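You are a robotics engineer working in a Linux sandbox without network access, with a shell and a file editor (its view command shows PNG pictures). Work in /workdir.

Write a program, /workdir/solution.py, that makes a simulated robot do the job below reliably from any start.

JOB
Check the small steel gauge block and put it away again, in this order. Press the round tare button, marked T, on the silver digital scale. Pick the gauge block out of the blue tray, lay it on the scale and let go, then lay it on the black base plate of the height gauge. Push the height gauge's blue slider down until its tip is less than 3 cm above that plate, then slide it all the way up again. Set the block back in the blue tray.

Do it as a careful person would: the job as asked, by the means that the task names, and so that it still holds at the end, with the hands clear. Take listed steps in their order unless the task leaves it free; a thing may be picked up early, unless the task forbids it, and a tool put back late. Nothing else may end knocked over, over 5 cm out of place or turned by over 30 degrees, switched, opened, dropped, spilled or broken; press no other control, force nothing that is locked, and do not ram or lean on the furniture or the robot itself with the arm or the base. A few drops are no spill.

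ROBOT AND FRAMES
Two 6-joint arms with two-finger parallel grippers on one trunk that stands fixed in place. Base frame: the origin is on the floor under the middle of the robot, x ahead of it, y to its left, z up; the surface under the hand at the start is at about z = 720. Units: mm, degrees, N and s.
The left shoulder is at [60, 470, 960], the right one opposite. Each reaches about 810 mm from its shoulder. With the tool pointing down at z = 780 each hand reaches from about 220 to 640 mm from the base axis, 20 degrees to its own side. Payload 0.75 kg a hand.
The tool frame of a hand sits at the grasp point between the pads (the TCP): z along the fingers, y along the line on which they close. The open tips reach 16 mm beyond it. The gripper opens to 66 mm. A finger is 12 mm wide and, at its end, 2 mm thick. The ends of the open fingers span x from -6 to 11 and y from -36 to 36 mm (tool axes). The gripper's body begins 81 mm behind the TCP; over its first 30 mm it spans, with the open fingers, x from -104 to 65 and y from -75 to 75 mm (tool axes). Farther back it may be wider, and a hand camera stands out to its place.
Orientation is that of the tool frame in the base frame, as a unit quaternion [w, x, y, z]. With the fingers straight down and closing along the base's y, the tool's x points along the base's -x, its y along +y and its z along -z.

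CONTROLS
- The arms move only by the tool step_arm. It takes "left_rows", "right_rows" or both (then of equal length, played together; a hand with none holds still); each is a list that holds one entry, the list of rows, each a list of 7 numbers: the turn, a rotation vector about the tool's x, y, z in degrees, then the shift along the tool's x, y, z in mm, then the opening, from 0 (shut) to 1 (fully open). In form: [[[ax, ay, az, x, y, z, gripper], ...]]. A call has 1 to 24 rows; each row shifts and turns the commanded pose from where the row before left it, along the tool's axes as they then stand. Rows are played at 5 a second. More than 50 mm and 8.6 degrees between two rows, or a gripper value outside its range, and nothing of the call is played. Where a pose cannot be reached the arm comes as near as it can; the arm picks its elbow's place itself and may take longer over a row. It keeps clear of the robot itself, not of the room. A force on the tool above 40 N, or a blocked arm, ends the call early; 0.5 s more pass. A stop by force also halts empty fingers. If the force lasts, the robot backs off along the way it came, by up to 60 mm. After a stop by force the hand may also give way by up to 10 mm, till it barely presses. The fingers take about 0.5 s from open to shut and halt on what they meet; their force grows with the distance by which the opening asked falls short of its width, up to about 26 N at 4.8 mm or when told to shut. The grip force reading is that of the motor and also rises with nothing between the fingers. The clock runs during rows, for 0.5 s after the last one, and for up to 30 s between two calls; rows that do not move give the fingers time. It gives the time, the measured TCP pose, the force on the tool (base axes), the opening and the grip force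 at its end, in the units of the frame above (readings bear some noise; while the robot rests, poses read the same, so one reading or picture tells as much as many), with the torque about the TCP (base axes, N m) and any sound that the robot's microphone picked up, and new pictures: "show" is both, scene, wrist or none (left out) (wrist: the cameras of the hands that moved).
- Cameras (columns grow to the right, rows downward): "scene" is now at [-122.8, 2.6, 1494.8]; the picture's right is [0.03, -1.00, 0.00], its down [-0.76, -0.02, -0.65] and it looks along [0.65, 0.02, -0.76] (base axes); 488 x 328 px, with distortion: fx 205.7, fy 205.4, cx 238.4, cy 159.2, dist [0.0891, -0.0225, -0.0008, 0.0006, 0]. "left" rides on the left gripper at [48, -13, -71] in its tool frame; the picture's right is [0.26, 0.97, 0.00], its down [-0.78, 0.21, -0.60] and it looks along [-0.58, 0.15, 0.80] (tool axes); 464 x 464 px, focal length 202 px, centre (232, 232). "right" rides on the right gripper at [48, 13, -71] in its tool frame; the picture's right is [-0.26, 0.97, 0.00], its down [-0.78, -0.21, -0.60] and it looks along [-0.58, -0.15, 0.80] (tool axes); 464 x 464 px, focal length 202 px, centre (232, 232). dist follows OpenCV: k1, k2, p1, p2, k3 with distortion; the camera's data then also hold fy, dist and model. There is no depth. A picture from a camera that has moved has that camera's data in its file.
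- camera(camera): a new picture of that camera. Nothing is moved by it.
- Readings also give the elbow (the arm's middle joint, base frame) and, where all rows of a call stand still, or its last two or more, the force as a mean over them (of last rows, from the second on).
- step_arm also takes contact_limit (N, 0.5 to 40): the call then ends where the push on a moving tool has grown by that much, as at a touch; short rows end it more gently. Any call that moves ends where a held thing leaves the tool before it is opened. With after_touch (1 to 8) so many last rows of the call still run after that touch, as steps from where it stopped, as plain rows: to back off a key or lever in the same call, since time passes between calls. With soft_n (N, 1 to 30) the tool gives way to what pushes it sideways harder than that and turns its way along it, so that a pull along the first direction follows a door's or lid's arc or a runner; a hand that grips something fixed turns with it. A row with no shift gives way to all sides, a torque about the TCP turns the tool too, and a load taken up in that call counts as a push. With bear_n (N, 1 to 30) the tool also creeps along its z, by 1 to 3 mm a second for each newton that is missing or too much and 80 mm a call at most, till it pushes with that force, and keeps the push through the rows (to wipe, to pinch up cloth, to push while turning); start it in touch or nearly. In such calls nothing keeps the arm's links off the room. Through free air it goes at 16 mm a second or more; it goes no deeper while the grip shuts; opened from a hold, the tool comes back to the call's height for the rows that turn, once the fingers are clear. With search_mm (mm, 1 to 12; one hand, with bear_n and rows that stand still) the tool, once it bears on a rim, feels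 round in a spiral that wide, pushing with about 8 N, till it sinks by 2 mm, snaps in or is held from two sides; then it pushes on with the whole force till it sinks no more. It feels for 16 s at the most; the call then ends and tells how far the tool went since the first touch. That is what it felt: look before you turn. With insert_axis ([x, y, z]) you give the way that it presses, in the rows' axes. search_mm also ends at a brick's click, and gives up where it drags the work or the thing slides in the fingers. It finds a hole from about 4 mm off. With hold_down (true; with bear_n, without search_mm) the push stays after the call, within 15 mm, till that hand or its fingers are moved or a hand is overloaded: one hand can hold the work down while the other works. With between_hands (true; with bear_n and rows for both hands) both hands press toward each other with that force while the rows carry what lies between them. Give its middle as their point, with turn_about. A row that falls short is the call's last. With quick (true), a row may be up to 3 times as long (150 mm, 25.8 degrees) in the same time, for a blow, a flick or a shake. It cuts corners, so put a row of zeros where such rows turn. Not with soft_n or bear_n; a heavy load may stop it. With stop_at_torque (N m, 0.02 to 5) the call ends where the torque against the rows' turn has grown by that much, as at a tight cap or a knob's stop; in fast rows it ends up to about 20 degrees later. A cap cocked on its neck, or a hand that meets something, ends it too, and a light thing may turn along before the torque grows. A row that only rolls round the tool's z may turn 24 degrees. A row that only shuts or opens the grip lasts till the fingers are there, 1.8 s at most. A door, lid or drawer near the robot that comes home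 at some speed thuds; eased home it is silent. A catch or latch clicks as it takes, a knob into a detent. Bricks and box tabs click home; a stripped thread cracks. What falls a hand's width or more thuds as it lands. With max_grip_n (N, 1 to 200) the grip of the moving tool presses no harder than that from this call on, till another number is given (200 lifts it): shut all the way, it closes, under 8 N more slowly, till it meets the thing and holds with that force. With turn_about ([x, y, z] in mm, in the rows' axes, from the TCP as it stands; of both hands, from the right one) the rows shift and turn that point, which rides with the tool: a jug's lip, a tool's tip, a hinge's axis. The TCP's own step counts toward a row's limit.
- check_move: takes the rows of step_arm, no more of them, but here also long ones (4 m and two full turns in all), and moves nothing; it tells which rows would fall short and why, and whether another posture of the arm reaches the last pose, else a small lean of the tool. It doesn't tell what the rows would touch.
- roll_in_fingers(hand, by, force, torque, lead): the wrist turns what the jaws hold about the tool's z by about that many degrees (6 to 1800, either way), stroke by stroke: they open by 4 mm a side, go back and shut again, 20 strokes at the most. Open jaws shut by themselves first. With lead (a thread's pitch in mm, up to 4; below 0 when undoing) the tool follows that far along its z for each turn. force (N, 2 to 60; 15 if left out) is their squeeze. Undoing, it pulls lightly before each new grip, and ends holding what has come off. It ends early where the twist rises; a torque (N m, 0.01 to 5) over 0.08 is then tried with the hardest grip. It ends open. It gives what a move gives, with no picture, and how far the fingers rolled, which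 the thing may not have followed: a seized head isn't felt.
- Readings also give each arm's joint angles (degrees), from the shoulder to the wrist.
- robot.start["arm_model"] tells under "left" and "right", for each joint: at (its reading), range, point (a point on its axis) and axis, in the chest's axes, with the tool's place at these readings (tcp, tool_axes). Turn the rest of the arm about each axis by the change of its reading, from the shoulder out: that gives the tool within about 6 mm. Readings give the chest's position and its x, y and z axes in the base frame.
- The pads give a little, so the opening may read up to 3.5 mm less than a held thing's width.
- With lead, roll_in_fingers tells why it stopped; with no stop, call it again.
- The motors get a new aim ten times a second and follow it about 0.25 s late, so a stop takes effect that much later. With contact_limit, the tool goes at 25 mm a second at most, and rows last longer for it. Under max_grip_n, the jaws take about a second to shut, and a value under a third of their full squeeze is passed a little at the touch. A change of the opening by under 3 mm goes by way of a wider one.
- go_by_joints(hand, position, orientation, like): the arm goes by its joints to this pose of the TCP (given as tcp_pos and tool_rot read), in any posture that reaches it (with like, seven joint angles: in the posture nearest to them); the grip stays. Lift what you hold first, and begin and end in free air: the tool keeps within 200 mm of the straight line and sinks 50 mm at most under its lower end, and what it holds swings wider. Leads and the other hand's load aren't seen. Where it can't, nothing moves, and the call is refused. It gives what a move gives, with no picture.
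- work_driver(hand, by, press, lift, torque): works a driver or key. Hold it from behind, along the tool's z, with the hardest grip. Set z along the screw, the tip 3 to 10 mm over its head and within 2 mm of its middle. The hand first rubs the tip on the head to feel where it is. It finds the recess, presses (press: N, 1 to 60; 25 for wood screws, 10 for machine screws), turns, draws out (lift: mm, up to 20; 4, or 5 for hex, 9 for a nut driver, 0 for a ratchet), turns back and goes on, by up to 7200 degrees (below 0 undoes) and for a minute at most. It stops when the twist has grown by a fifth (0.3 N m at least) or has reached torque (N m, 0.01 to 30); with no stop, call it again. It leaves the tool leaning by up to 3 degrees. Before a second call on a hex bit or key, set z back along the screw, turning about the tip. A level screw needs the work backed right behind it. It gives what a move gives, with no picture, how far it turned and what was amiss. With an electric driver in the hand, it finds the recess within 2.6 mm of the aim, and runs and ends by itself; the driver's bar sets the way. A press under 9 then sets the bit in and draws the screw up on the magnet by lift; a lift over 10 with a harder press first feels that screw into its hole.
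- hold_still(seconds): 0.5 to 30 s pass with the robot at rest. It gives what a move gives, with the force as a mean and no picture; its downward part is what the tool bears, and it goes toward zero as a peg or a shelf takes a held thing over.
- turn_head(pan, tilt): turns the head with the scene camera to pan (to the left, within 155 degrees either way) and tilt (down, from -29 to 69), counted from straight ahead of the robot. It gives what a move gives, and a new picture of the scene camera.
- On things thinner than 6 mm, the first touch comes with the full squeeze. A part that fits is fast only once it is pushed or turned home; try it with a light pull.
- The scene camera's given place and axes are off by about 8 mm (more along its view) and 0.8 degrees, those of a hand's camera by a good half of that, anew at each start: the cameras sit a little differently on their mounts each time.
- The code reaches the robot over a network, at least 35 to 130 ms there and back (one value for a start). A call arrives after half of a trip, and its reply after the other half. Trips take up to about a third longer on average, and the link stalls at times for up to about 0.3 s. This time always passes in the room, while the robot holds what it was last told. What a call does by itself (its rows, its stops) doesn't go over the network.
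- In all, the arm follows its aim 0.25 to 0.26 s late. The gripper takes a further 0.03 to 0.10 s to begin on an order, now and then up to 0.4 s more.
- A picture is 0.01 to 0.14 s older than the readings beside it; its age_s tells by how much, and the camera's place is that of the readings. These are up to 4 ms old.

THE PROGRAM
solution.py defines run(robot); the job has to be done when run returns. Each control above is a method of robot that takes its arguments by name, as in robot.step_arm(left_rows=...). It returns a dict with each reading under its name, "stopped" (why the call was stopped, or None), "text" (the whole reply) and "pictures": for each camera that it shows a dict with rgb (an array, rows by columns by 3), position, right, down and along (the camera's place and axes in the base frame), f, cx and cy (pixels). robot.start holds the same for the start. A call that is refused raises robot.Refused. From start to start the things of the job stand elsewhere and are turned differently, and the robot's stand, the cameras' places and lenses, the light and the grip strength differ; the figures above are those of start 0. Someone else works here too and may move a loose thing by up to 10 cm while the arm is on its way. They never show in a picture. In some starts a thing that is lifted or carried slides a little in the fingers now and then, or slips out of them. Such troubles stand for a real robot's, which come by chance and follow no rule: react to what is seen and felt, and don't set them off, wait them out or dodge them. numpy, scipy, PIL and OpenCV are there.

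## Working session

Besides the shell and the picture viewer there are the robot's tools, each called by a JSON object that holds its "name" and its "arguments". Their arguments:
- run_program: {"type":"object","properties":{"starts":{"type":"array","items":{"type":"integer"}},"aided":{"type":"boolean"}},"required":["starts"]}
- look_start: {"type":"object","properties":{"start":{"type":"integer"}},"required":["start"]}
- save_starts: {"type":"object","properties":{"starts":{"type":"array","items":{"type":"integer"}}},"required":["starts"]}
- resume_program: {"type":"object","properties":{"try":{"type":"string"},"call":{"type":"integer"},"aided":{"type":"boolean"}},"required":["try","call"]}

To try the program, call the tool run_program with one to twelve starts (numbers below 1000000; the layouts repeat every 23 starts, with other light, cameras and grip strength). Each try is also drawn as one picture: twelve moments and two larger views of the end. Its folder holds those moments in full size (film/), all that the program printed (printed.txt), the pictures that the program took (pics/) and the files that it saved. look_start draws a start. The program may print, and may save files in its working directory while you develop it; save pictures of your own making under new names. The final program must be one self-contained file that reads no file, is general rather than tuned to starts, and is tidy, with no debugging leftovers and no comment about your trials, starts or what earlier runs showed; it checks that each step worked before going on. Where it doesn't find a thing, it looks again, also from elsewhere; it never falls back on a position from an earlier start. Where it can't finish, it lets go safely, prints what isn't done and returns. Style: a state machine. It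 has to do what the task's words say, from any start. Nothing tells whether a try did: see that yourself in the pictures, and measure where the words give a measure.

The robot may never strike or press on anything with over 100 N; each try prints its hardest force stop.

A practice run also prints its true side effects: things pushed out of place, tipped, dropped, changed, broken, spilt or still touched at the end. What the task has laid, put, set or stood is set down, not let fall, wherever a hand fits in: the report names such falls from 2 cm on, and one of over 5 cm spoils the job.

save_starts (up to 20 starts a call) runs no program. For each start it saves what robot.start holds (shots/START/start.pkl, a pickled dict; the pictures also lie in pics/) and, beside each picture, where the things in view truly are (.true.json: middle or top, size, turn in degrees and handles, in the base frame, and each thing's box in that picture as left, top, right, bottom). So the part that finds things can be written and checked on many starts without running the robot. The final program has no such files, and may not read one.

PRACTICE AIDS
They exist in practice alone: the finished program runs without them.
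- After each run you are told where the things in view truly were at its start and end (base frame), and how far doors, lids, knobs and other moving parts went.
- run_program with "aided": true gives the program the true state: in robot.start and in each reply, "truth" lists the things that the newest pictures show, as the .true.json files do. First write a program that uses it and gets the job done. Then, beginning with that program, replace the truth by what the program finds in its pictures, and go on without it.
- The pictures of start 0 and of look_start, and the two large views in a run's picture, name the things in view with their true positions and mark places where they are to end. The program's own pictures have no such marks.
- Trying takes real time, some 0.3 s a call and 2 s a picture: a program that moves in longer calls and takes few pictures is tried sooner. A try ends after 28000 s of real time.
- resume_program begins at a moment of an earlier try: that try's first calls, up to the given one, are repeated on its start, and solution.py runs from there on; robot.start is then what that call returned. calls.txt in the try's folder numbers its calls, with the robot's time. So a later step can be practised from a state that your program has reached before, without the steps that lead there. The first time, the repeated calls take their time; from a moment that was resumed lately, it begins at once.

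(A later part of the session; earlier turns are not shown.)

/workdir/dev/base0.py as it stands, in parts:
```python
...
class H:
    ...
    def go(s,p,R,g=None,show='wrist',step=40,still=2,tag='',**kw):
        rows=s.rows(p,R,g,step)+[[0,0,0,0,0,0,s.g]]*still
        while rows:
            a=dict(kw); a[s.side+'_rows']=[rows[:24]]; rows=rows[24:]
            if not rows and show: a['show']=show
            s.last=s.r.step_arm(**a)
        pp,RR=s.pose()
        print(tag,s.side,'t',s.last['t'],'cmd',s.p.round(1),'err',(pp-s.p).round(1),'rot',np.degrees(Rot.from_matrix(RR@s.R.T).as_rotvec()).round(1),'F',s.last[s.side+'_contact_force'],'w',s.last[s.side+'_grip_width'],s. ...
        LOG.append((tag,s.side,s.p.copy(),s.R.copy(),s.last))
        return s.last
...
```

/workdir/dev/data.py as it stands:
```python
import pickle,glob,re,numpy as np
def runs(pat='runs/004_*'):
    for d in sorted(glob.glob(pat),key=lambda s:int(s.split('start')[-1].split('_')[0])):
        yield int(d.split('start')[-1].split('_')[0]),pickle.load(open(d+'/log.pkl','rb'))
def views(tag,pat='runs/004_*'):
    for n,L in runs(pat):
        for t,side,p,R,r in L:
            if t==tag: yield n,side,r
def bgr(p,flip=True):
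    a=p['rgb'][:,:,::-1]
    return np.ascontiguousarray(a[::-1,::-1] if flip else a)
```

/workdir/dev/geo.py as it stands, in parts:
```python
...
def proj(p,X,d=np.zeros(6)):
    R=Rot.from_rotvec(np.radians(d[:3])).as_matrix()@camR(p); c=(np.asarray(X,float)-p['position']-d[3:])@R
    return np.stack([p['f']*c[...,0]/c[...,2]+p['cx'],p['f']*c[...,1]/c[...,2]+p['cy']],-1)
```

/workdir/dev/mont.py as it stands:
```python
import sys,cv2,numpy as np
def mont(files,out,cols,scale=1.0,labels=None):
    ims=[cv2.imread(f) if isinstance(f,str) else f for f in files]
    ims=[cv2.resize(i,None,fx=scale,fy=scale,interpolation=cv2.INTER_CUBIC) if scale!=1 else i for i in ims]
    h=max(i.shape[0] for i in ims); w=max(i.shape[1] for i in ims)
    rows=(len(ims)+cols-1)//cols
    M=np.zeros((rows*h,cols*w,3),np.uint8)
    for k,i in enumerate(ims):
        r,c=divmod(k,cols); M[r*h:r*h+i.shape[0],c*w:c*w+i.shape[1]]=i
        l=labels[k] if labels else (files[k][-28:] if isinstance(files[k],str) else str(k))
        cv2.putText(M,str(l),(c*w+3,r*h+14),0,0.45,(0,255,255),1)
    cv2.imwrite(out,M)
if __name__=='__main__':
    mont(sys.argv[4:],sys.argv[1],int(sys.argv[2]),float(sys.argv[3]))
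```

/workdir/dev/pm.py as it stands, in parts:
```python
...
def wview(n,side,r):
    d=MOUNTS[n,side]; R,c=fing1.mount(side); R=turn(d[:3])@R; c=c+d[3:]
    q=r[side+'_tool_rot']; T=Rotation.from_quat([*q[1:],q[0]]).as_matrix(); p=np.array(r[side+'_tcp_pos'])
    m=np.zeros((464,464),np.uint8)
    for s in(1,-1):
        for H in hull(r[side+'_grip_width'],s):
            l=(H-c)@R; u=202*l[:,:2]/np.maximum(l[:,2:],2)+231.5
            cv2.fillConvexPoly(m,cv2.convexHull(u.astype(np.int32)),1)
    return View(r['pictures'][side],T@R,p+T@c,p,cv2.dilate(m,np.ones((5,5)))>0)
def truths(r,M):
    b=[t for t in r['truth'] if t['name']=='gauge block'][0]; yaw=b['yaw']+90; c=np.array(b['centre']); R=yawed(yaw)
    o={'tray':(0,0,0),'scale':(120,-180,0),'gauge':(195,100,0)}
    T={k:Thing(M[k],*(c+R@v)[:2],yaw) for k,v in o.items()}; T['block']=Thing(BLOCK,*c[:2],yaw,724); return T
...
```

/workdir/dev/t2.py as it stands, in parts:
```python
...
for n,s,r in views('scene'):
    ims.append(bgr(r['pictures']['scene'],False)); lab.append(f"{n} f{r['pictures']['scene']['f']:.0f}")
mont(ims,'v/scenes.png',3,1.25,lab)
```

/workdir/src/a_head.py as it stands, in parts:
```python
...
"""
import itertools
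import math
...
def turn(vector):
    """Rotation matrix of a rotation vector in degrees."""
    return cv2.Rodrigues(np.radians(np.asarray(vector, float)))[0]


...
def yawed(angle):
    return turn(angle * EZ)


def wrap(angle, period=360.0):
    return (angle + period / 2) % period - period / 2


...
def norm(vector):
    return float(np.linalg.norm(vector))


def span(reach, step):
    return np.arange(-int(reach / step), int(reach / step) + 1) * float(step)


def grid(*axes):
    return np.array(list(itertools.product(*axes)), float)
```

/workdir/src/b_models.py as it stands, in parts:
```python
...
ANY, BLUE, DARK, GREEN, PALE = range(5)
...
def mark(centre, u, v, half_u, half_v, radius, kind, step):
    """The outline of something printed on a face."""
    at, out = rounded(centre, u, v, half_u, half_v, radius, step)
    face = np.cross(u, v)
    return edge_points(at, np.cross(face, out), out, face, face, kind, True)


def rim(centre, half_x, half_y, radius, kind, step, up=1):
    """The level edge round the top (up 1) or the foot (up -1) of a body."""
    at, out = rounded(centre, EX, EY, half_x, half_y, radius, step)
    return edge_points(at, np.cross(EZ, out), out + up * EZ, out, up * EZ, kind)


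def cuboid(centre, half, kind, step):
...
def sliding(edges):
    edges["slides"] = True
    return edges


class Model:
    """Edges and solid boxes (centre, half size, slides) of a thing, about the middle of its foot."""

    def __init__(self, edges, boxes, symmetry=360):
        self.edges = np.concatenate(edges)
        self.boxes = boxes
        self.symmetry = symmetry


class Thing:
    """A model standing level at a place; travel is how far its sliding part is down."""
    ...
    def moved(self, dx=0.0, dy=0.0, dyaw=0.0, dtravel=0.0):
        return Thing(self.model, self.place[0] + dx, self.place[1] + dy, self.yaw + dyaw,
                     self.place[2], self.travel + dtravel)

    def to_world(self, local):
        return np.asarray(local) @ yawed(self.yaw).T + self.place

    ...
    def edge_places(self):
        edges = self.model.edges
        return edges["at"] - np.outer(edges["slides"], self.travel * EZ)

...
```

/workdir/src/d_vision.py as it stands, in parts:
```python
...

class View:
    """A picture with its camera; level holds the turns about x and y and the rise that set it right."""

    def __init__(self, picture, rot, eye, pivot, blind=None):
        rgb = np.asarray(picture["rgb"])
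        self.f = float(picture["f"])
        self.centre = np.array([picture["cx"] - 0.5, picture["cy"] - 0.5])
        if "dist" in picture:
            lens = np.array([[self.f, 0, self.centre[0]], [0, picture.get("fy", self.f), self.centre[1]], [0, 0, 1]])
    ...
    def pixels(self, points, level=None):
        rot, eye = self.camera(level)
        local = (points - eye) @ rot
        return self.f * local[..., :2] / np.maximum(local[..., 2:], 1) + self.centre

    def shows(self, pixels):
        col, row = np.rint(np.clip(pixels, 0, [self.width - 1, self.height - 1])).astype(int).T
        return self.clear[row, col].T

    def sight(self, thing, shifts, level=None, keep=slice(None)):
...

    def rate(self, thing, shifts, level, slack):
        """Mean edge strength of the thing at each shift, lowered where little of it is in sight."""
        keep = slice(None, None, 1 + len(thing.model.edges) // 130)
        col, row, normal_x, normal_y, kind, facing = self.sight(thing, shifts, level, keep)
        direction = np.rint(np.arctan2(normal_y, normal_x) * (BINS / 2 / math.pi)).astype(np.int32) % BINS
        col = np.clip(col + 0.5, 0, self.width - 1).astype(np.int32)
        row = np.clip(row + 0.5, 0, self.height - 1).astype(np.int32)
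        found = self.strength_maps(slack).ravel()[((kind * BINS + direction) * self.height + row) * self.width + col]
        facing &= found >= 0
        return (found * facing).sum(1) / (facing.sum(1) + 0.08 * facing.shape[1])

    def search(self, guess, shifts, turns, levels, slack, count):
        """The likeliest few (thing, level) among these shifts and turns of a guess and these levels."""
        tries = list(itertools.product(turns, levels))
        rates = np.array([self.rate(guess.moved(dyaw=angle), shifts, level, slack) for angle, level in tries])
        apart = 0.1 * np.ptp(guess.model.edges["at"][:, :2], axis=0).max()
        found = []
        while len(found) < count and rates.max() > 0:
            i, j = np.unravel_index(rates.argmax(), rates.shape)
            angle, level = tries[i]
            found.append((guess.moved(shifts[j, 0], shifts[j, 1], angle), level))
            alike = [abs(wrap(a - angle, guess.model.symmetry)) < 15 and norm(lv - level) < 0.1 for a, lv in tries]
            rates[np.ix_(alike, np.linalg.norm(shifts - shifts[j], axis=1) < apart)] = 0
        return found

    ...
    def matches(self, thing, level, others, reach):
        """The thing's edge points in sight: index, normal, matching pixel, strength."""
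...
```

View /workdir/v/scenes.png

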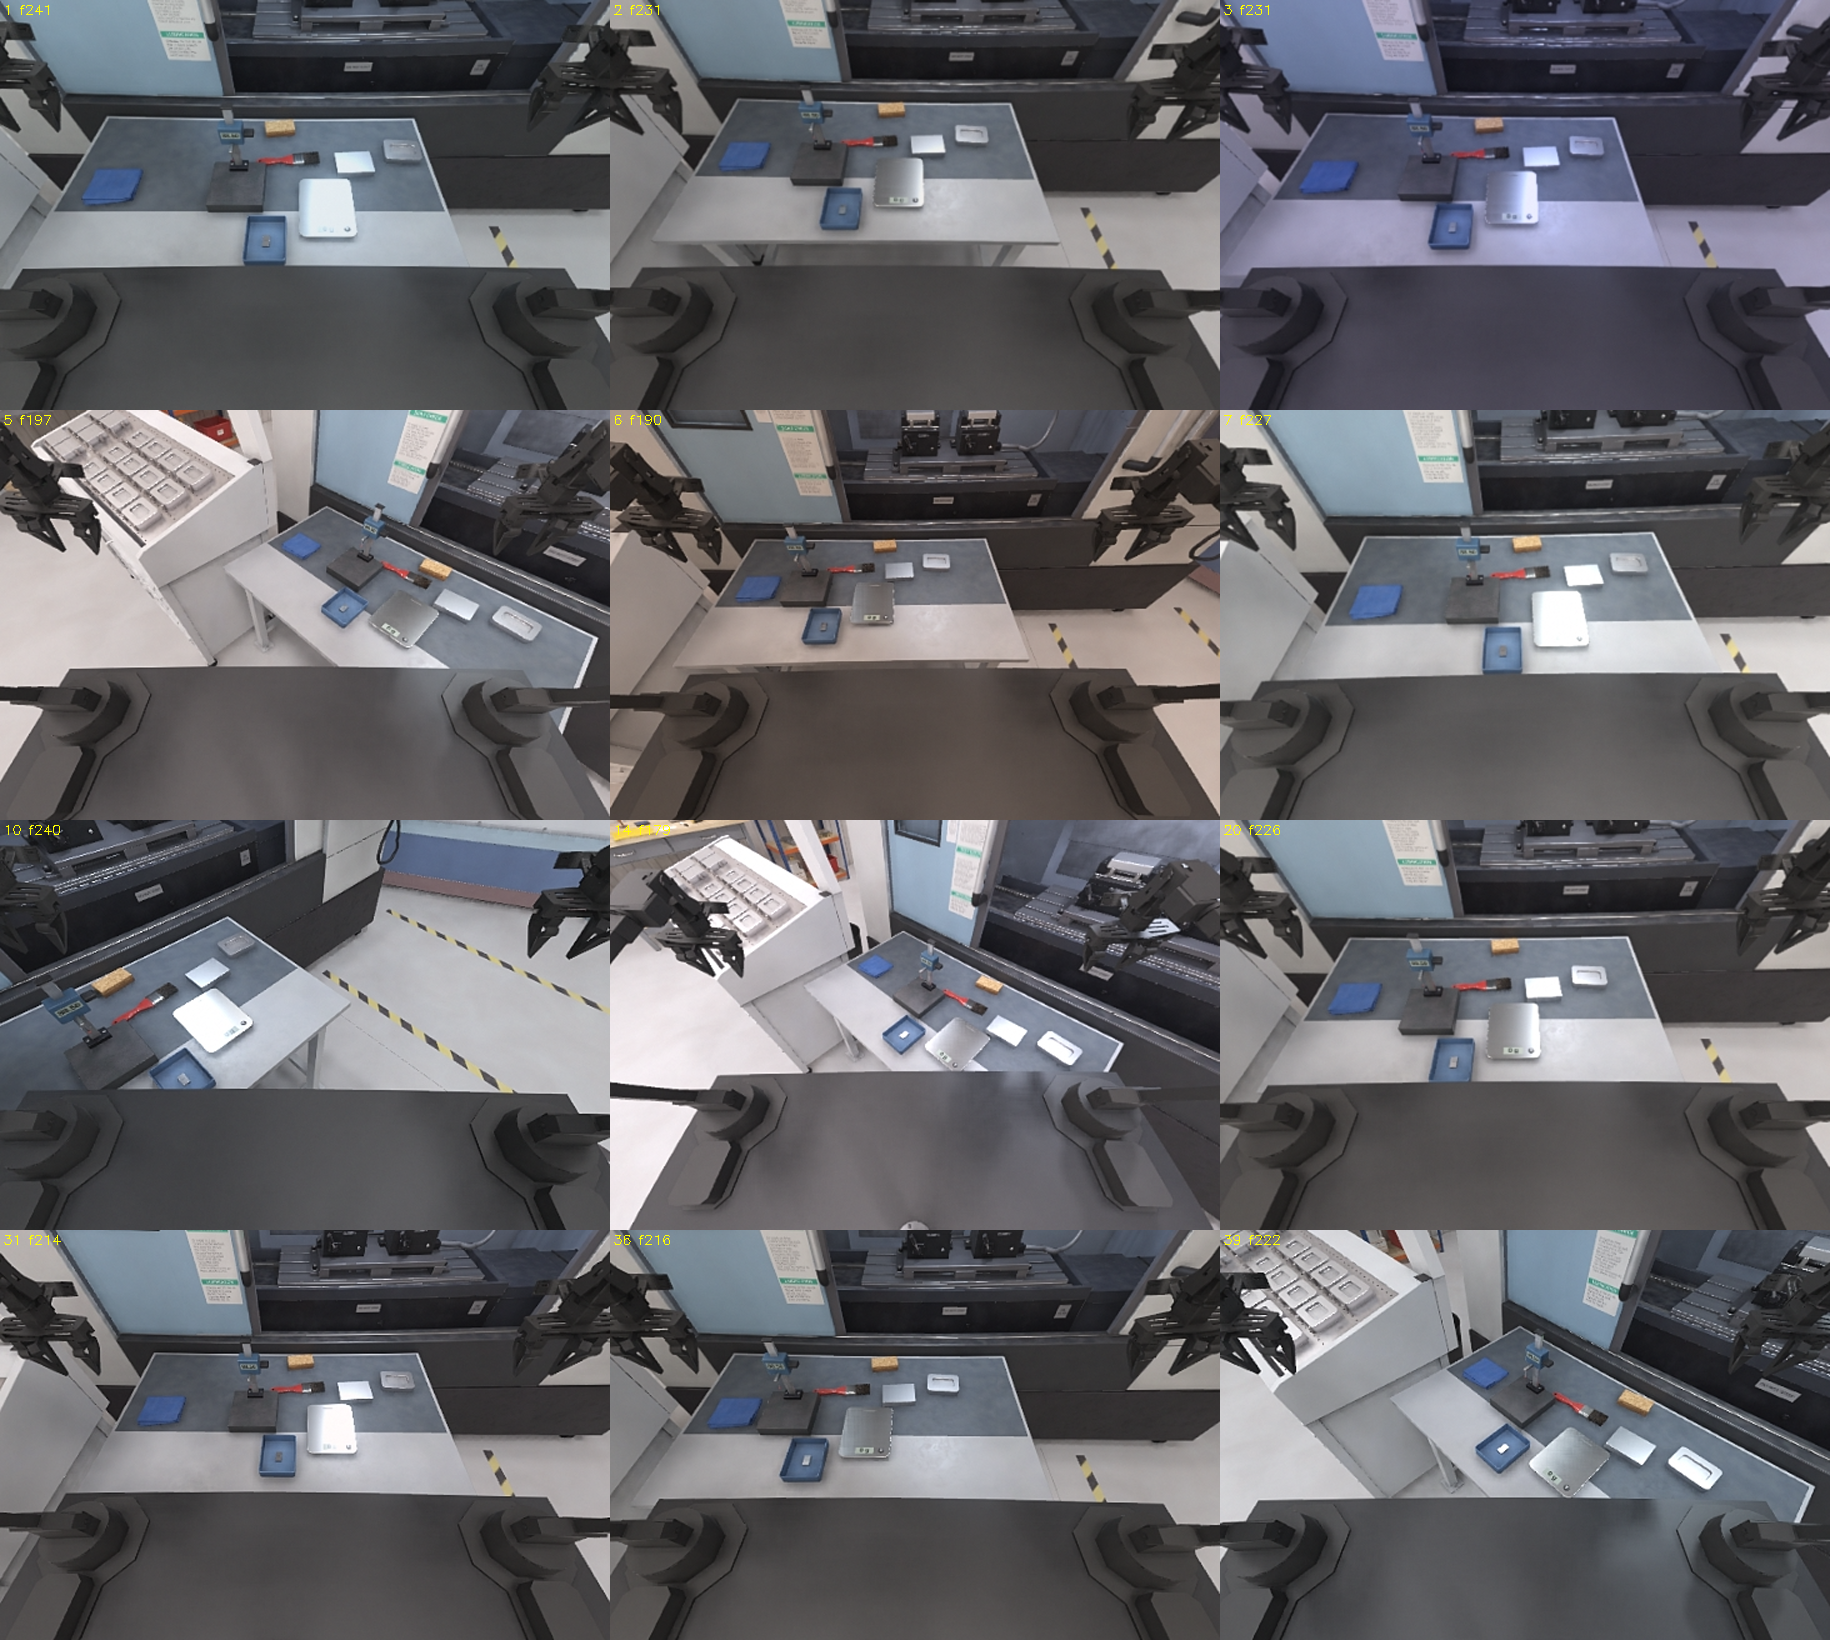

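```bash
cd /workdir; cat > dev/lag1.py <<'E'
from pm import *
SH={'left':np.array([60,470,960.]),'right':np.array([60,-470,960.])}
M=np.array([[0,0,1],[0,1,0],[-1,0,0.]])
def ik(side,p,R):
    d=p-199.8*R[:,2]-SH[side]; D=norm(d); h=math.degrees(math.atan2(d[1],d[0])); e=math.degrees(math.asin(d[2]/D))
    a=math.degrees(math.acos(min(1,(305.8**2+D*D-300**2)/(2*305.8*D)))); b=math.degrees(math.acos(min(1,(300**2+D*D-305.8**2)/(2*300*D))))
    q2=78.7-(e+a); q4=90-q2-(e-b)
    L=(yawed(h)@turn((q2+q4-90)*EY)).T@R@M.T
    x=Rotation.from_matrix(L).as_euler('XYX',degrees=True)
    s=-1 if side=='left' else 1
    return np.array([s*h,q2,q4,s*x[0],x[1],s*x[2]])
rows=[]
for n,L in runs():
    prev={}
    for t,side,p,R,r in L:
        if side not in SH: continue
        q=np.array(r[side+'_joint angles'])[[0,1,3,4,5,6]]
        qq=r[side+'_tool_rot']; T=Rotation.from_quat([*qq[1:],qq[0]]).as_matrix()
        qi=ik(side,np.array(r[side+'_tcp_pos']),T); c=ik(side,p,R)
        if side in prev and 'fall' not in r['text'] and q[4]>8: rows.append((n,side,q,c-q,q-prev[side],qi-q,r[side+'_contact_force']))
        prev[side]=q
print(len(rows),'ik err',np.abs([r[5] for r in rows]).mean(0).round(2))
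import matplotlib; matplotlib.use('Agg'); import matplotlib.pyplot as plt
f,ax=plt.subplots(2,3,figsize=(15,9))
for j in range(6):
    a=ax.flat[j]; a.scatter([np.clip(r[4][j],-25,25) for r in rows],[r[3][j] for r in rows],c=[r[0]%20 for r in rows],cmap='tab20',s=12); a.set_title(f'joint {j}'); a.set_ylim(-4,4); a.grid()
plt.savefig('v/lag.png',dpi=80)
E
python dev/lag1.py
```

```text
184 ik err [0.03 0.09 0.09 0.08 0.07 0.1 ]Traceback (most recent call last):
  File "/workdir/dev/lag1.py", line 23, in <module>
    import matplotlib; matplotlib.use('Agg'); import matplotlib.pyplot as plt
    ^^^^^^^^^^^^^^^^^
ModuleNotFoundError: No module named 'matplotlib'
```

```bash
cd /workdir; cat > dev/plot.py <<'E'
import cv2,numpy as np
COL=[(200,0,0),(0,140,0),(0,0,220),(200,120,0),(160,0,160),(0,160,200),(90,90,90),(0,0,0),(255,100,255),(100,200,100),(100,100,255),(255,180,100)]
def panel(series,title='',xl=None,yl=None,w=480,h=330,line=False):
    im=np.full((h,w,3),255,np.uint8)
    X=np.concatenate([np.asarray(s[0],float) for s in series]); Y=np.concatenate([np.asarray(s[1],float) for s in series])
    xl=xl or (X.min()-1e-6,X.max()+1e-6); yl=yl or (Y.min()-1e-6,Y.max()+1e-6)
    px=lambda x,y:(int(40+(x-xl[0])/(xl[1]-xl[0])*(w-50)),int(h-20-(y-yl[0])/(yl[1]-yl[0])*(h-40)))
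    for t in np.linspace(0,1,9):
        x=xl[0]+t*(xl[1]-xl[0]); y=yl[0]+t*(yl[1]-yl[0])
        cv2.line(im,px(x,yl[0]),px(x,yl[1]),(225,)*3); cv2.line(im,px(xl[0],y),px(xl[1],y),(225,)*3)
        cv2.putText(im,f'{x:.4g}',(px(x,0)[0]-14,h-5),0,.33,(0,0,0)); cv2.putText(im,f'{y:.4g}',(0,px(0,y)[1]+3),0,.33,(0,0,0))
    for k,(x,y) in enumerate(series):
        P=[px(a,b) for a,b in zip(x,y)]
        for p in P: cv2.circle(im,p,2,COL[k%12],-1)
        if line and P: cv2.polylines(im,[np.array(P)],False,COL[k%12])
    cv2.putText(im,title,(45,14),0,.45,(0,0,0)); return im
def sheet(ps,out,cols=3):
    while len(ps)%cols: ps.append(np.full_like(ps[0],255))
    cv2.imwrite(out,np.vstack([np.hstack(ps[i:i+cols]) for i in range(0,len(ps),cols)]))
E
python - <<'E'
s=open('dev/lag1.py').read().split('import matplotlib')[0]
s+='''
from plot import *
ns=sorted({r[0] for r in rows})
sheet([panel([([np.clip(r[4][j],-24,24) for r in rows if r[0]==n],[r[3][j] for r in rows if r[0]==n]) for n in ns],f'joint {j}',(-24,24),(-4,4)) for j in range(6)],'v/lag.png')
'''
open('dev/lag1.py','w').write(s)
E
python dev/lag1.py
```

```text
184 ik err [0.03 0.09 0.09 0.08 0.07 0.1 ]
```

View /workdir/v/lag.png

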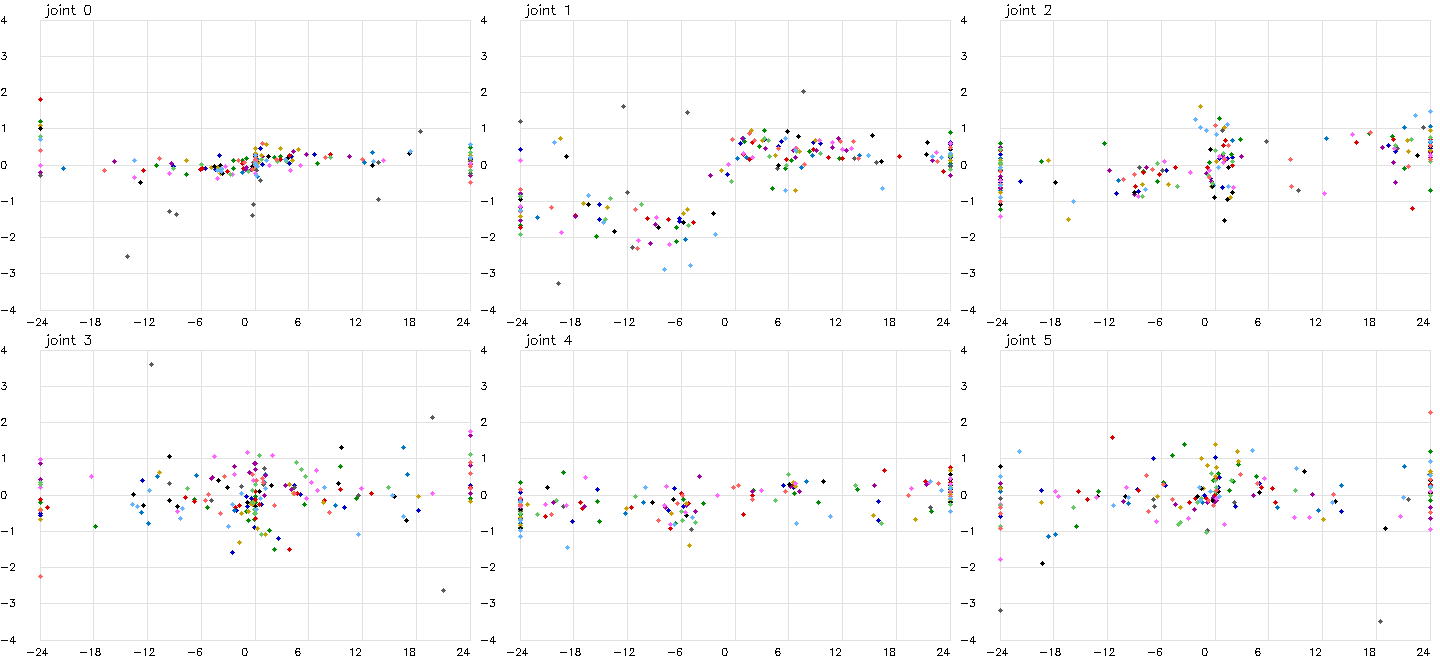

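```bash
cd /workdir; cat >> src/b_models.py <<'E'


TRAY_FLOOR, TRAY_RIM, PAN_TOP, PLATE_TOP = 4.0, 35.0, 18.0, 40.0
BUTTON = np.array([-86.0, -55.3, 21.0])
TAB = np.array([61.5, -49.0, 189.5])
STROKE, TIP_HEIGHT = 90.0, 90.0
BLOCK_HALF = np.array([17.5, 10.0, 4.5])

TRAY = Model(
    [rim((0, 0, TRAY_RIM), 72.5, 57, 8.5, BLUE, 7), rim((0, 0, 1), 70.8, 55.2, 7.5, BLUE, 9, -1)],
    [((s * 71, 0, 17.5), (1.5, 57.5, 17.5), 0) for s in (1, -1)]
    + [((0, s * 56, 17.5), (72.5, 1.5, 17.5), 0) for s in (1, -1)] + [((0, 0, 2), (72, 57, 2), 0)], 180)
SCALE = Model(
    [rim((0, 0, 17.5), 110, 84.8, 20.3, ANY, 11), mark((-86.2, 0, PAN_TOP), EX, EY, 12.1, 30.5, 0, GREEN, 6.2),
     mark(BUTTON - 2 * EZ, EX, EY, 9, 9, 9, DARK, 3.5)],
    [((0, 0, 9), (110, 85, 9), 0)])
GAUGE = Model(
    [cuboid((0, 0, 20), (90, 85.3, 20), ANY, 13.1), rim((68, 0, 52), 20, 30, 0, DARK, 8),
     rim((68, 0, PLATE_TOP), 20, 30, 0, DARK, 8, -1), cuboid((67.3, 0, 162), (5.2, 12, 108), ANY, 13)[-68:],
     cuboid((67, 0, 274.5), (9.2, 15.4, 1.8), DARK, 8), sliding(cuboid((62.7, 0, 190.5), (19.6, 33.2, 28), BLUE, 7)),
     sliding(mark((43.1, 0, 196.5), EZ, EY, 10.7, 27.9, 0, PALE, 5)), sliding(cuboid(TAB, (13.3, 14.3, 5.2), ANY, 6))],
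    [((0, 0, 20), (90, 85, 20), 0), ((68, 0, 46), (20, 30, 6), 0), ((67.3, 0, 160), (5.2, 12, 116), 0),
     ((62.7, 0, 190.5), (19.6, 33.2, 28), 1), ((22, 0, 168), (22, 5, 5), 1), ((8, 0, 148), (4, 4, 18), 1),
     (TAB, (13.3, 14.3, 5.2), 1)])
E
cat > dev/lib.py <<'E'
import sys,glob,os; sys.path.insert(0,'/workdir/dev'); os.chdir('/workdir')
for f in sorted(glob.glob('/workdir/src/*.py')): exec(compile(open(f).read(),f,'exec'))
from data import *
from mont import mont
import time
def draw(v,things,level=None,s=2,flip=True):
    im=cv2.resize(np.ascontiguousarray(v.rgb[:,:,::-1]),None,fx=s,fy=s,interpolation=cv2.INTER_CUBIC)
    m=cv2.resize((~v.clear).astype(np.uint8),None,fx=s,fy=s,interpolation=0)>0; im[m,2]=np.minimum(im[m,2],215)+40
    for t in things:
        i,n,to,f=v.matches(t,level,[o for o in things if o is not t],1.0)
        for u,ff in zip(v.pixels(t.to_world(t.edge_places()[i]),level),f): cv2.circle(im,tuple(np.rint((u+.5)*s-.5).astype(int)),1,(0,255,0) if ff>.3 else (0,0,255),-1)
    return np.ascontiguousarray(im[::-1,::-1]) if flip else im
def truths(r):
    b=[t for t in r['truth'] if t['name']=='gauge block'][0]; yaw=b['yaw']+90; c=np.array(b['centre']); R=yawed(yaw)
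    return {k:Thing(m,*(c+R@v)[:2],yaw) for k,m,v in(('tray',TRAY,(0,0,0)),('scale',SCALE,(120,-180,0)),('gauge',GAUGE,(195,100,0)))}
E
cat > dev/sc1.py <<'E'
from lib import *
for n,s,r in views('scene'):
    p=r['pictures']['scene']; eye=np.array(p['position'])
    v=View(p,np.array([p['right'],p['down'],p['along']]).T,eye,eye); T=truths(r); o=f'{n:2d}'
    for k,m in (('tray',TRAY),('scale',SCALE),('gauge',GAUGE)):
        t0=time.time()
        sh=grid(np.arange(200,900,14),span(750,14),[0])
        c=v.search(Thing(m,0,0,0),sh,np.arange(0,m.symmetry,10),[np.zeros(3)],2,12)
        F=[v.fit([g],[(20,20,10,0)],l,(.5,.5,8),(4,3,2,1.5,1))[0][0] for g,l in c]
        ok=[norm(f.place-T[k].place)<40 and abs(wrap(f.yaw-T[k].yaw,m.symmetry))<10 for f in F]
        good=max([(f.score,i) for i,(f,a) in enumerate(zip(F,ok)) if a],default=(0,-1)); bad=max([(f.score,norm(f.place-T[k].place)) for f,a in zip(F,ok) if not a],default=(0,0))
        o+=f' | {k} {good[0]:.2f} #{ok.index(True) if any(ok) else -1} bad {bad[0]:.2f}@{bad[1]:3.0f} e{(F[good[1]].place-T[k].place)[:2].round()} {time.time()-t0:.1f}s'
    print(o)
E
python dev/sc1.py
```

```text
 1 | tray 0.72 #0 bad 0.57@523 e[14.  7.] 1.7s | scale 0.52 #0 bad 0.45@ 13 e[11.  7.] 1.3s | gauge 0.51 #0 bad 0.29@141 e[21.  9.] 1.4s
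 2 | tray 0.59 #1 bad 0.52@447 e[14. 12.] 1.1s | scale 0.53 #1 bad 0.45@613 e[ 7. 11.] 1.3s | gauge 0.47 #0 bad 0.25@407 e[ 7. 11.] 1.4s
 3 | tray 0.69 #1 bad 0.49@478 e[9. 6.] 1.1s | scale 0.49 #1 bad 0.41@657 e[6. 4.] 1.2s | gauge 0.46 #0 bad 0.27@141 e[9. 5.] 1.3s
 5 | tray 0.55 #1 bad 0.49@413 e[ 9. -2.] 1.0s | scale 0.00 #-1 bad 0.45@597 e[ 354. -316.] 1.2s | gauge 0.52 #0 bad 0.34@148 e[13. -3.] 1.3s
 6 | tray 0.62 #2 bad 0.52@334 e[-14.  -1.] 1.0s | scale 0.46 #3 bad 0.45@514 e[-12.   1.] 1.2s | gauge 0.48 #0 bad 0.37@ 30 e[-12.   6.] 1.4s
 7 | tray 0.68 #0 bad 0.50@463 e[ 6. -2.] 1.0s | scale 0.48 #1 bad 0.44@  7 e[ 7. -3.] 1.2s | gauge 0.47 #0 bad 0.39@653 e[3. 2.] 1.4s
10 | tray 0.42 #2 bad 0.38@500 e[7. 3.] 1.1s | scale 0.59 #0 bad 0.49@  8 e[ 5. -1.] 1.2s | gauge 0.52 #0 bad 0.35@127 e[10.  4.] 1.4s
14 | tray 0.68 #0 bad 0.47@425 e[ -4. -15.] 1.1s | scale 0.00 #-1 bad 0.40@602 e[163.  -1.] 1.3s | gauge 0.50 #0 bad 0.30@500 e[-6. -8.] 1.4s
20 | tray 0.64 #0 bad 0.49@442 e[ 9. -9.] 1.1s | scale 0.53 #0 bad 0.43@599 e[11. -6.] 1.3s | gauge 0.48 #0 bad 0.36@581 e[ 8. -5.] 1.4s
31 | tray 0.72 #0 bad 0.54@456 e[  1. -14.] 1.1s | scale 0.52 #1 bad 0.46@ 16 e[ -0. -15.] 1.3s | gauge 0.53 #0 bad 0.40@576 e[  9. -13.] 1.4s
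36 | tray 0.70 #1 bad 0.49@347 e[-9. -3.] 1.0s | scale 0.54 #0 bad 0.42@505 e[-17.  -8.] 1.2s | gauge 0.51 #0 bad 0.31@ 19 e[-4.  1.] 1.4s
39 | tray 0.65 #0 bad 0.51@357 e[-10.   9.] 1.2s | scale 0.56 #0 bad 0.41@536 e[-8.  9.] 1.4s | gauge 0.50 #0 bad 0.44@ 28 e[-5. 10.] 1.4s
```

```bash
cd /workdir; cat > dev/sc2.py <<'E'
from lib import *
ims=[]
for n,s,r in views('scene'):
    p=r['pictures']['scene']; eye=np.array(p['position'])
    v=View(p,np.array([p['right'],p['down'],p['along']]).T,eye,eye); T=truths(r)
    C=np.array(v.channels); lum=C[0]
    ref=np.median(C.reshape(3,-1),1)
    def at(t,pts): u=np.rint(v.pixels(t.to_world(np.array(pts,float)))).astype(int); return (np.median(C[:,u[:,1],u[:,0]],1)-ref).round(2)
    print(n,ref.round(2),'tray',at(T['tray'],[(x,y,4) for x in(20,45) for y in(-30,30)]),'pan',at(T['scale'],[(x,y,18) for x in(-30,20,70) for y in(-50,0,50)]),'plate',at(T['gauge'],[(x,y,40) for x in(-60,-20) for y in(-50,0,50)]),'cloth',at(T['tray'],[(x,y,5) for x in(190,210) for y in(420,440)]),'mat',at(T['tray'],[(x,y,0) for x in(350,380) for y in(280,300)]))
    if n in(5,14,3,6):
        c=v.pixels(T['scale'].place).astype(int); sl=np.s_[max(c[1]-70,0):c[1]+40,max(c[0]-100,0):c[0]+70]
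        ims+=[v.rgb[sl][:,:,::-1].copy()]+[cv2.cvtColor(np.clip(128+k*(C[i]-ref[i]),0,255).astype(np.uint8)[sl],cv2.COLOR_GRAY2BGR) for i,k in((1,200),(2,800))]
mont(ims,'v/a.png',3,3.2)
E
python dev/sc2.py
```

```text
1 [4.46 0.04 0.  ] tray [0.5 0.4 0. ] pan [1.05 0.01 0.01] plate [ 0.16  0.06 -0.01] cloth [ 0.01  0.3  -0.02] mat [0.19 0.15 0.01]
2 [ 4.42 -0.01 -0.01] tray [ 0.31  0.4  -0.01] pan [0.63 0.07 0.  ] plate [ 0.02  0.03 -0.01] cloth [ 0.11  0.61 -0.05] mat [0.07 0.13 0.  ]
3 [ 4.42  0.14 -0.09] tray [ 0.42  0.41 -0.  ] pan [0.8  0.11 0.01] plate [ 0.09  0.06 -0.01] cloth [ 0.26  0.65 -0.05] mat [0.1  0.13 0.  ]
5 [ 4.67 -0.03 -0.02] tray [0.32 0.43 0.  ] pan [0.26 0.04 0.01] plate [-0.03  0.04 -0.01] cloth [ 0.17  0.67 -0.05] mat [0.04 0.14 0.  ]
6 [ 4.45 -0.14 -0.02] tray [ 0.24  0.38 -0.01] pan [0.34 0.08 0.  ] plate [ 0.03  0.03 -0.01] cloth [ 0.11  0.08 -0.  ] mat [0.02 0.12 0.  ]
7 [ 4.64 -0.   -0.01] tray [0.43 0.37 0.  ] pan [0.95 0.   0.01] plate [ 0.04  0.02 -0.01] cloth [ 0.2   0.67 -0.04] mat [0.12 0.12 0.  ]
10 [ 4.51  0.03 -0.01] tray [ 0.44  0.38 -0.01] pan [ 1.07 -0.03  0.01] plate [-0.03  0.05 -0.01] cloth [-2.03 -0.03  0.01] mat [0.02 0.14 0.01]
14 [ 4.73  0.   -0.03] tray [ 0.29  0.39 -0.  ] pan [0.51 0.03 0.  ] plate [ 0.14  0.03 -0.01] cloth [ 0.19  0.68 -0.04] mat [0.05 0.13 0.  ]
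20 [ 4.54 -0.01 -0.01] tray [ 0.35  0.38 -0.01] pan [0.57 0.04 0.  ] plate [ 0.06  0.03 -0.01] cloth [ 0.04  0.2  -0.02] mat [0.12 0.12 0.  ]
31 [ 4.45 -0.   -0.02] tray [ 0.42  0.39 -0.  ] pan [ 1.12 -0.01  0.01] plate [ 0.06  0.03 -0.01] cloth [ 0.22  0.67 -0.06] mat [0.1  0.13 0.  ]
36 [ 4.43 -0.   -0.01] tray [ 0.31  0.38 -0.01] pan [0.43 0.05 0.01] plate [ 0.03  0.02 -0.01] cloth [ 0.25  0.06 -0.  ] mat [0.08 0.1  0.  ]
39 [ 4.59  0.04 -0.01] tray [ 0.3   0.4  -0.01] pan [0.51 0.05 0.02] plate [ 0.03  0.02 -0.01] cloth [ 0.02  0.16 -0.01] mat [0.04 0.13 0.01]
```

View /workdir/v/a.png

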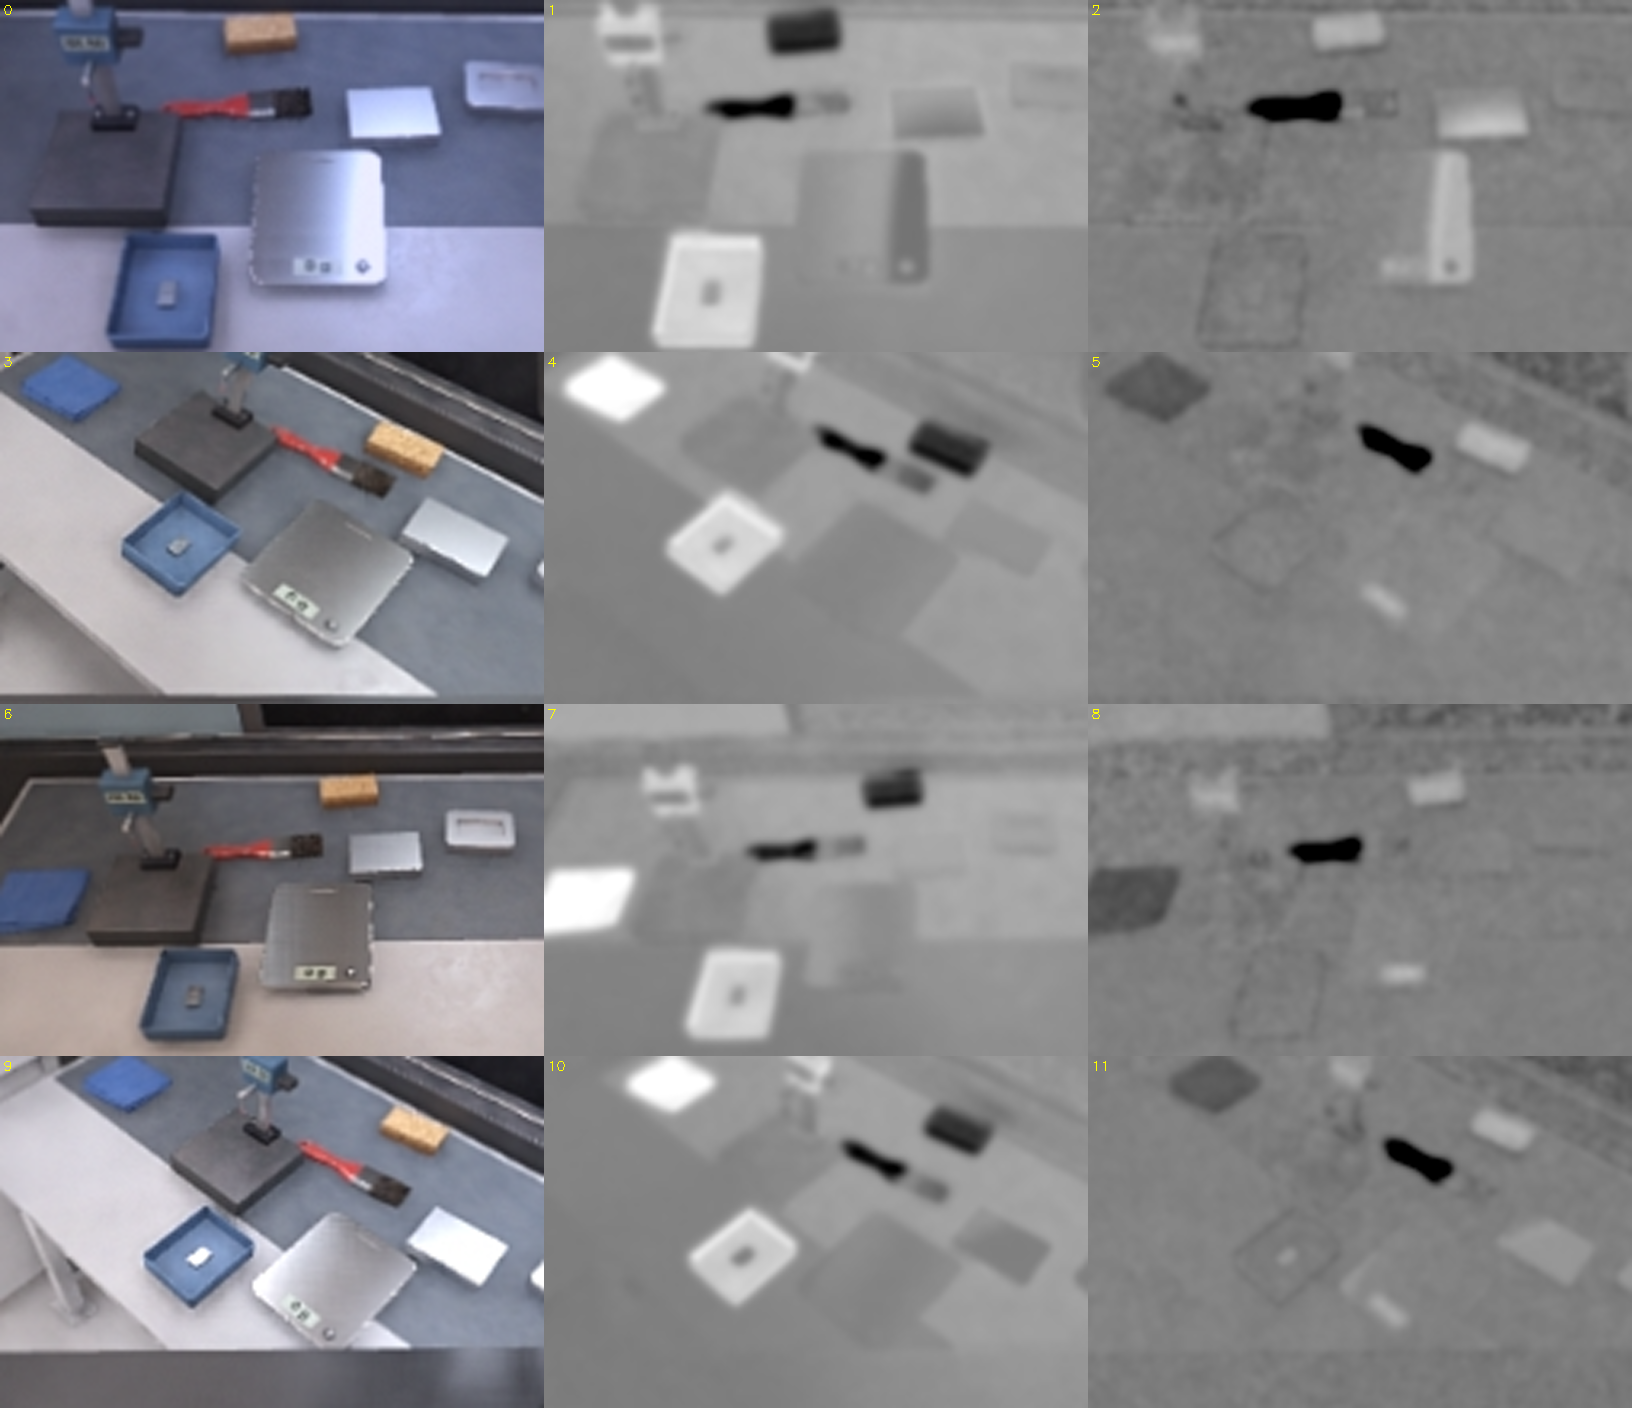

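```bash
cd /workdir; python - <<'E'
s=open('src/b_models.py').read()
s=s.replace('''    """Edges and solid boxes (centre, half size, slides) of a thing, about the middle of its foot."""

    def __init__(self, edges, boxes, symmetry=360):
        self.edges = np.concatenate(edges)
        self.boxes = boxes
        self.symmetry = symmetry
''','''    """Edges, solid boxes (centre, half size, slides) and plain faces (points, surface) of a thing."""

    def __init__(self, edges, boxes, faces=(), symmetry=360):
        self.edges = np.concatenate(edges)
        self.boxes = boxes
        self.faces = faces
        self.symmetry = symmetry
''')
s=s.replace('''[((0, 0, 2), (72, 57, 2), 0)], 180)''','''[((0, 0, 2), (72, 57, 2), 0)],
    [(grid((-50, 0, 50), (-38, 38), [25]), "blue plastic")], 180)''')
s=s.replace('''    [((0, 0, 9), (110, 85, 9), 0)])''','''    [((0, 0, 9), (110, 85, 9), 0)],
    [(grid((-48, -10, 30, 70), (-55, 0, 55), [PAN_TOP]), "steel")])''')
s=s.replace('''     (TAB, (13.3, 14.3, 5.2), 1)])''','''     (TAB, (13.3, 14.3, 5.2), 1)],
    [(grid((-60, -25, 10), (-55, 0, 55), [PLATE_TOP]), "stone")])''')
open('src/b_models.py','w').write(s)
s=open('src/d_vision.py').read()
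s=s.replace('''class View:''','''def ramp(value, zero, one):
    return np.clip((value - zero) / (one - zero), 0, 1)


class View:''')
s=s.replace('''    def rate(self, thing''','''    @functools.cached_property
    def surfaces(self):
        """How much each pixel looks like each kind of surface, with the room taken as grey."""
        light, blue, green = (c - np.median(c[self.clear]) for c in self.channels)
        plain = ramp(np.hypot(self.gx[0], self.gy[0]), 0.09, 0.04) * ramp(np.abs(blue), 0.28, 0.16)
        return {"blue plastic": ramp(blue, 0.16, 0.28) * ramp(green, -0.045, -0.025),
                "steel": plain * ramp(light, -0.3, 0.1), "stone": plain * ramp(light, 0.7, 0.35)}

    def likeness(self, thing, shifts=np.zeros((1, 3))):
        """How far the thing's plain faces look as they should, at each shift."""
        result = np.ones(len(shifts))
        for points, surface in thing.model.faces:
            pixels = self.pixels(thing.to_world(points) + shifts[:, None])
            shown = self.shows(pixels)
            result *= (self.sample(self.surfaces[surface], pixels) * shown).sum(1) / np.maximum(shown.sum(1), 3)
        return result

    def rate(self, thing''')
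s=s.replace('''    def shows(self, pixels):
        col, row = np.rint(np.clip(pixels, 0, [self.width - 1, self.height - 1])).astype(int).T
        return self.clear[row, col].T
''','''    def sample(self, image, pixels):
        col, row = np.rint(np.clip(pixels, 0, [self.width - 1, self.height - 1])).astype(int).T
        return image[row, col].T

    def shows(self, pixels):
        return self.sample(self.clear, pixels)
''')
s=s.replace('''    def search(self, guess, shifts, turns, levels, slack, count):''','''    def search(self, guess, shifts, turns, levels, slack, count, by_surface=False):''')
s=s.replace('''        apart = 0.1''','''        if by_surface:
            rates *= np.array([self.likeness(guess.moved(dyaw=angle), shifts) for angle, _ in tries])
        apart = 0.1''')
open('src/d_vision.py','w').write(s)
s=open('src/a_head.py').read()
s=s.replace('import itertools','import functools\nimport itertools')
open('src/a_head.py','w').write(s)
s=open('dev/sc1.py').read()
s=s.replace("2,12)","2,12,True)").replace("        ok=[","        for f in F: f.score*=v.likeness(f)[0]\n        ok=[")
open('dev/sc1.py','w').write(s)
E
python dev/sc1.py
```

```text
 1 | tray 0.72 #0 bad 0.26@ 21 e[14.  7.] 1.8s | scale 0.52 #0 bad 0.45@ 13 e[11.  7.] 1.5s | gauge 0.51 #0 bad 0.29@ 45 e[21.  9.] 1.5s
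 2 | tray 0.65 #0 bad 0.31@ 42 e[ 9. 12.] 1.2s | scale 0.53 #0 bad 0.35@ 13 e[ 7. 11.] 1.5s | gauge 0.47 #0 bad 0.30@ 53 e[15. 10.] 1.5s
 3 | tray 0.70 #0 bad 0.23@ 13 e[7. 3.] 1.2s | scale 0.48 #0 bad 0.37@  7 e[6. 4.] 1.4s | gauge 0.47 #0 bad 0.26@ 45 e[14. 11.] 1.5s
 5 | tray 0.55 #0 bad 0.45@  7 e[12. -0.] 1.2s | scale 0.44 #1 bad 0.37@362 e[2. 0.] 1.4s | gauge 0.52 #0 bad 0.33@152 e[13. -3.] 1.5s
 6 | tray 0.62 #0 bad 0.32@ 31 e[-10.   2.] 1.1s | scale 0.46 #0 bad 0.35@  8 e[-12.   1.] 1.5s | gauge 0.48 #0 bad 0.36@ 30 e[-12.   6.] 1.5s
 7 | tray 0.68 #0 bad 0.22@ 22 e[ 6. -2.] 1.1s | scale 0.48 #0 bad 0.44@  7 e[ 7. -3.] 1.4s | gauge 0.47 #0 bad 0.31@632 e[3. 2.] 1.5s
10 | tray 0.35 #0 bad 0.20@ 31 e[7. 3.] 1.1s | scale 0.59 #0 bad 0.49@  8 e[ 5. -1.] 1.6s | gauge 0.52 #0 bad 0.30@ 31 e[10.  4.] 1.5s
14 | tray 0.70 #0 bad 0.31@ 16 e[ -8. -16.] 1.1s | scale 0.47 #0 bad 0.36@ 17 e[  2. -17.] 1.4s | gauge 0.50 #0 bad 0.43@ 21 e[ -6. -11.] 1.5s
20 | tray 0.64 #0 bad 0.23@  6 e[ 8. -8.] 1.1s | scale 0.53 #0 bad 0.34@ 13 e[11. -6.] 1.5s | gauge 0.48 #0 bad 0.26@589 e[14. -3.] 1.6s
31 | tray 0.73 #0 bad 0.27@ 13 e[  3. -14.] 1.1s | scale 0.52 #0 bad 0.46@ 16 e[ -0. -15.] 1.4s | gauge 0.53 #0 bad 0.28@593 e[  7. -14.] 1.5s
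36 | tray 0.70 #0 bad 0.33@ 21 e[-7. -4.] 1.1s | scale 0.55 #0 bad 0.38@ 16 e[-11.  -7.] 1.4s | gauge 0.51 #0 bad 0.23@144 e[-4.  1.] 1.5s
39 | tray 0.66 #0 bad 0.53@ 20 e[-4.  9.] 1.1s | scale 0.56 #0 bad 0.43@ 12 e[-8.  9.] 1.4s | gauge 0.50 #0 bad 0.31@ 28 e[ 3. 11.] 1.5s
```

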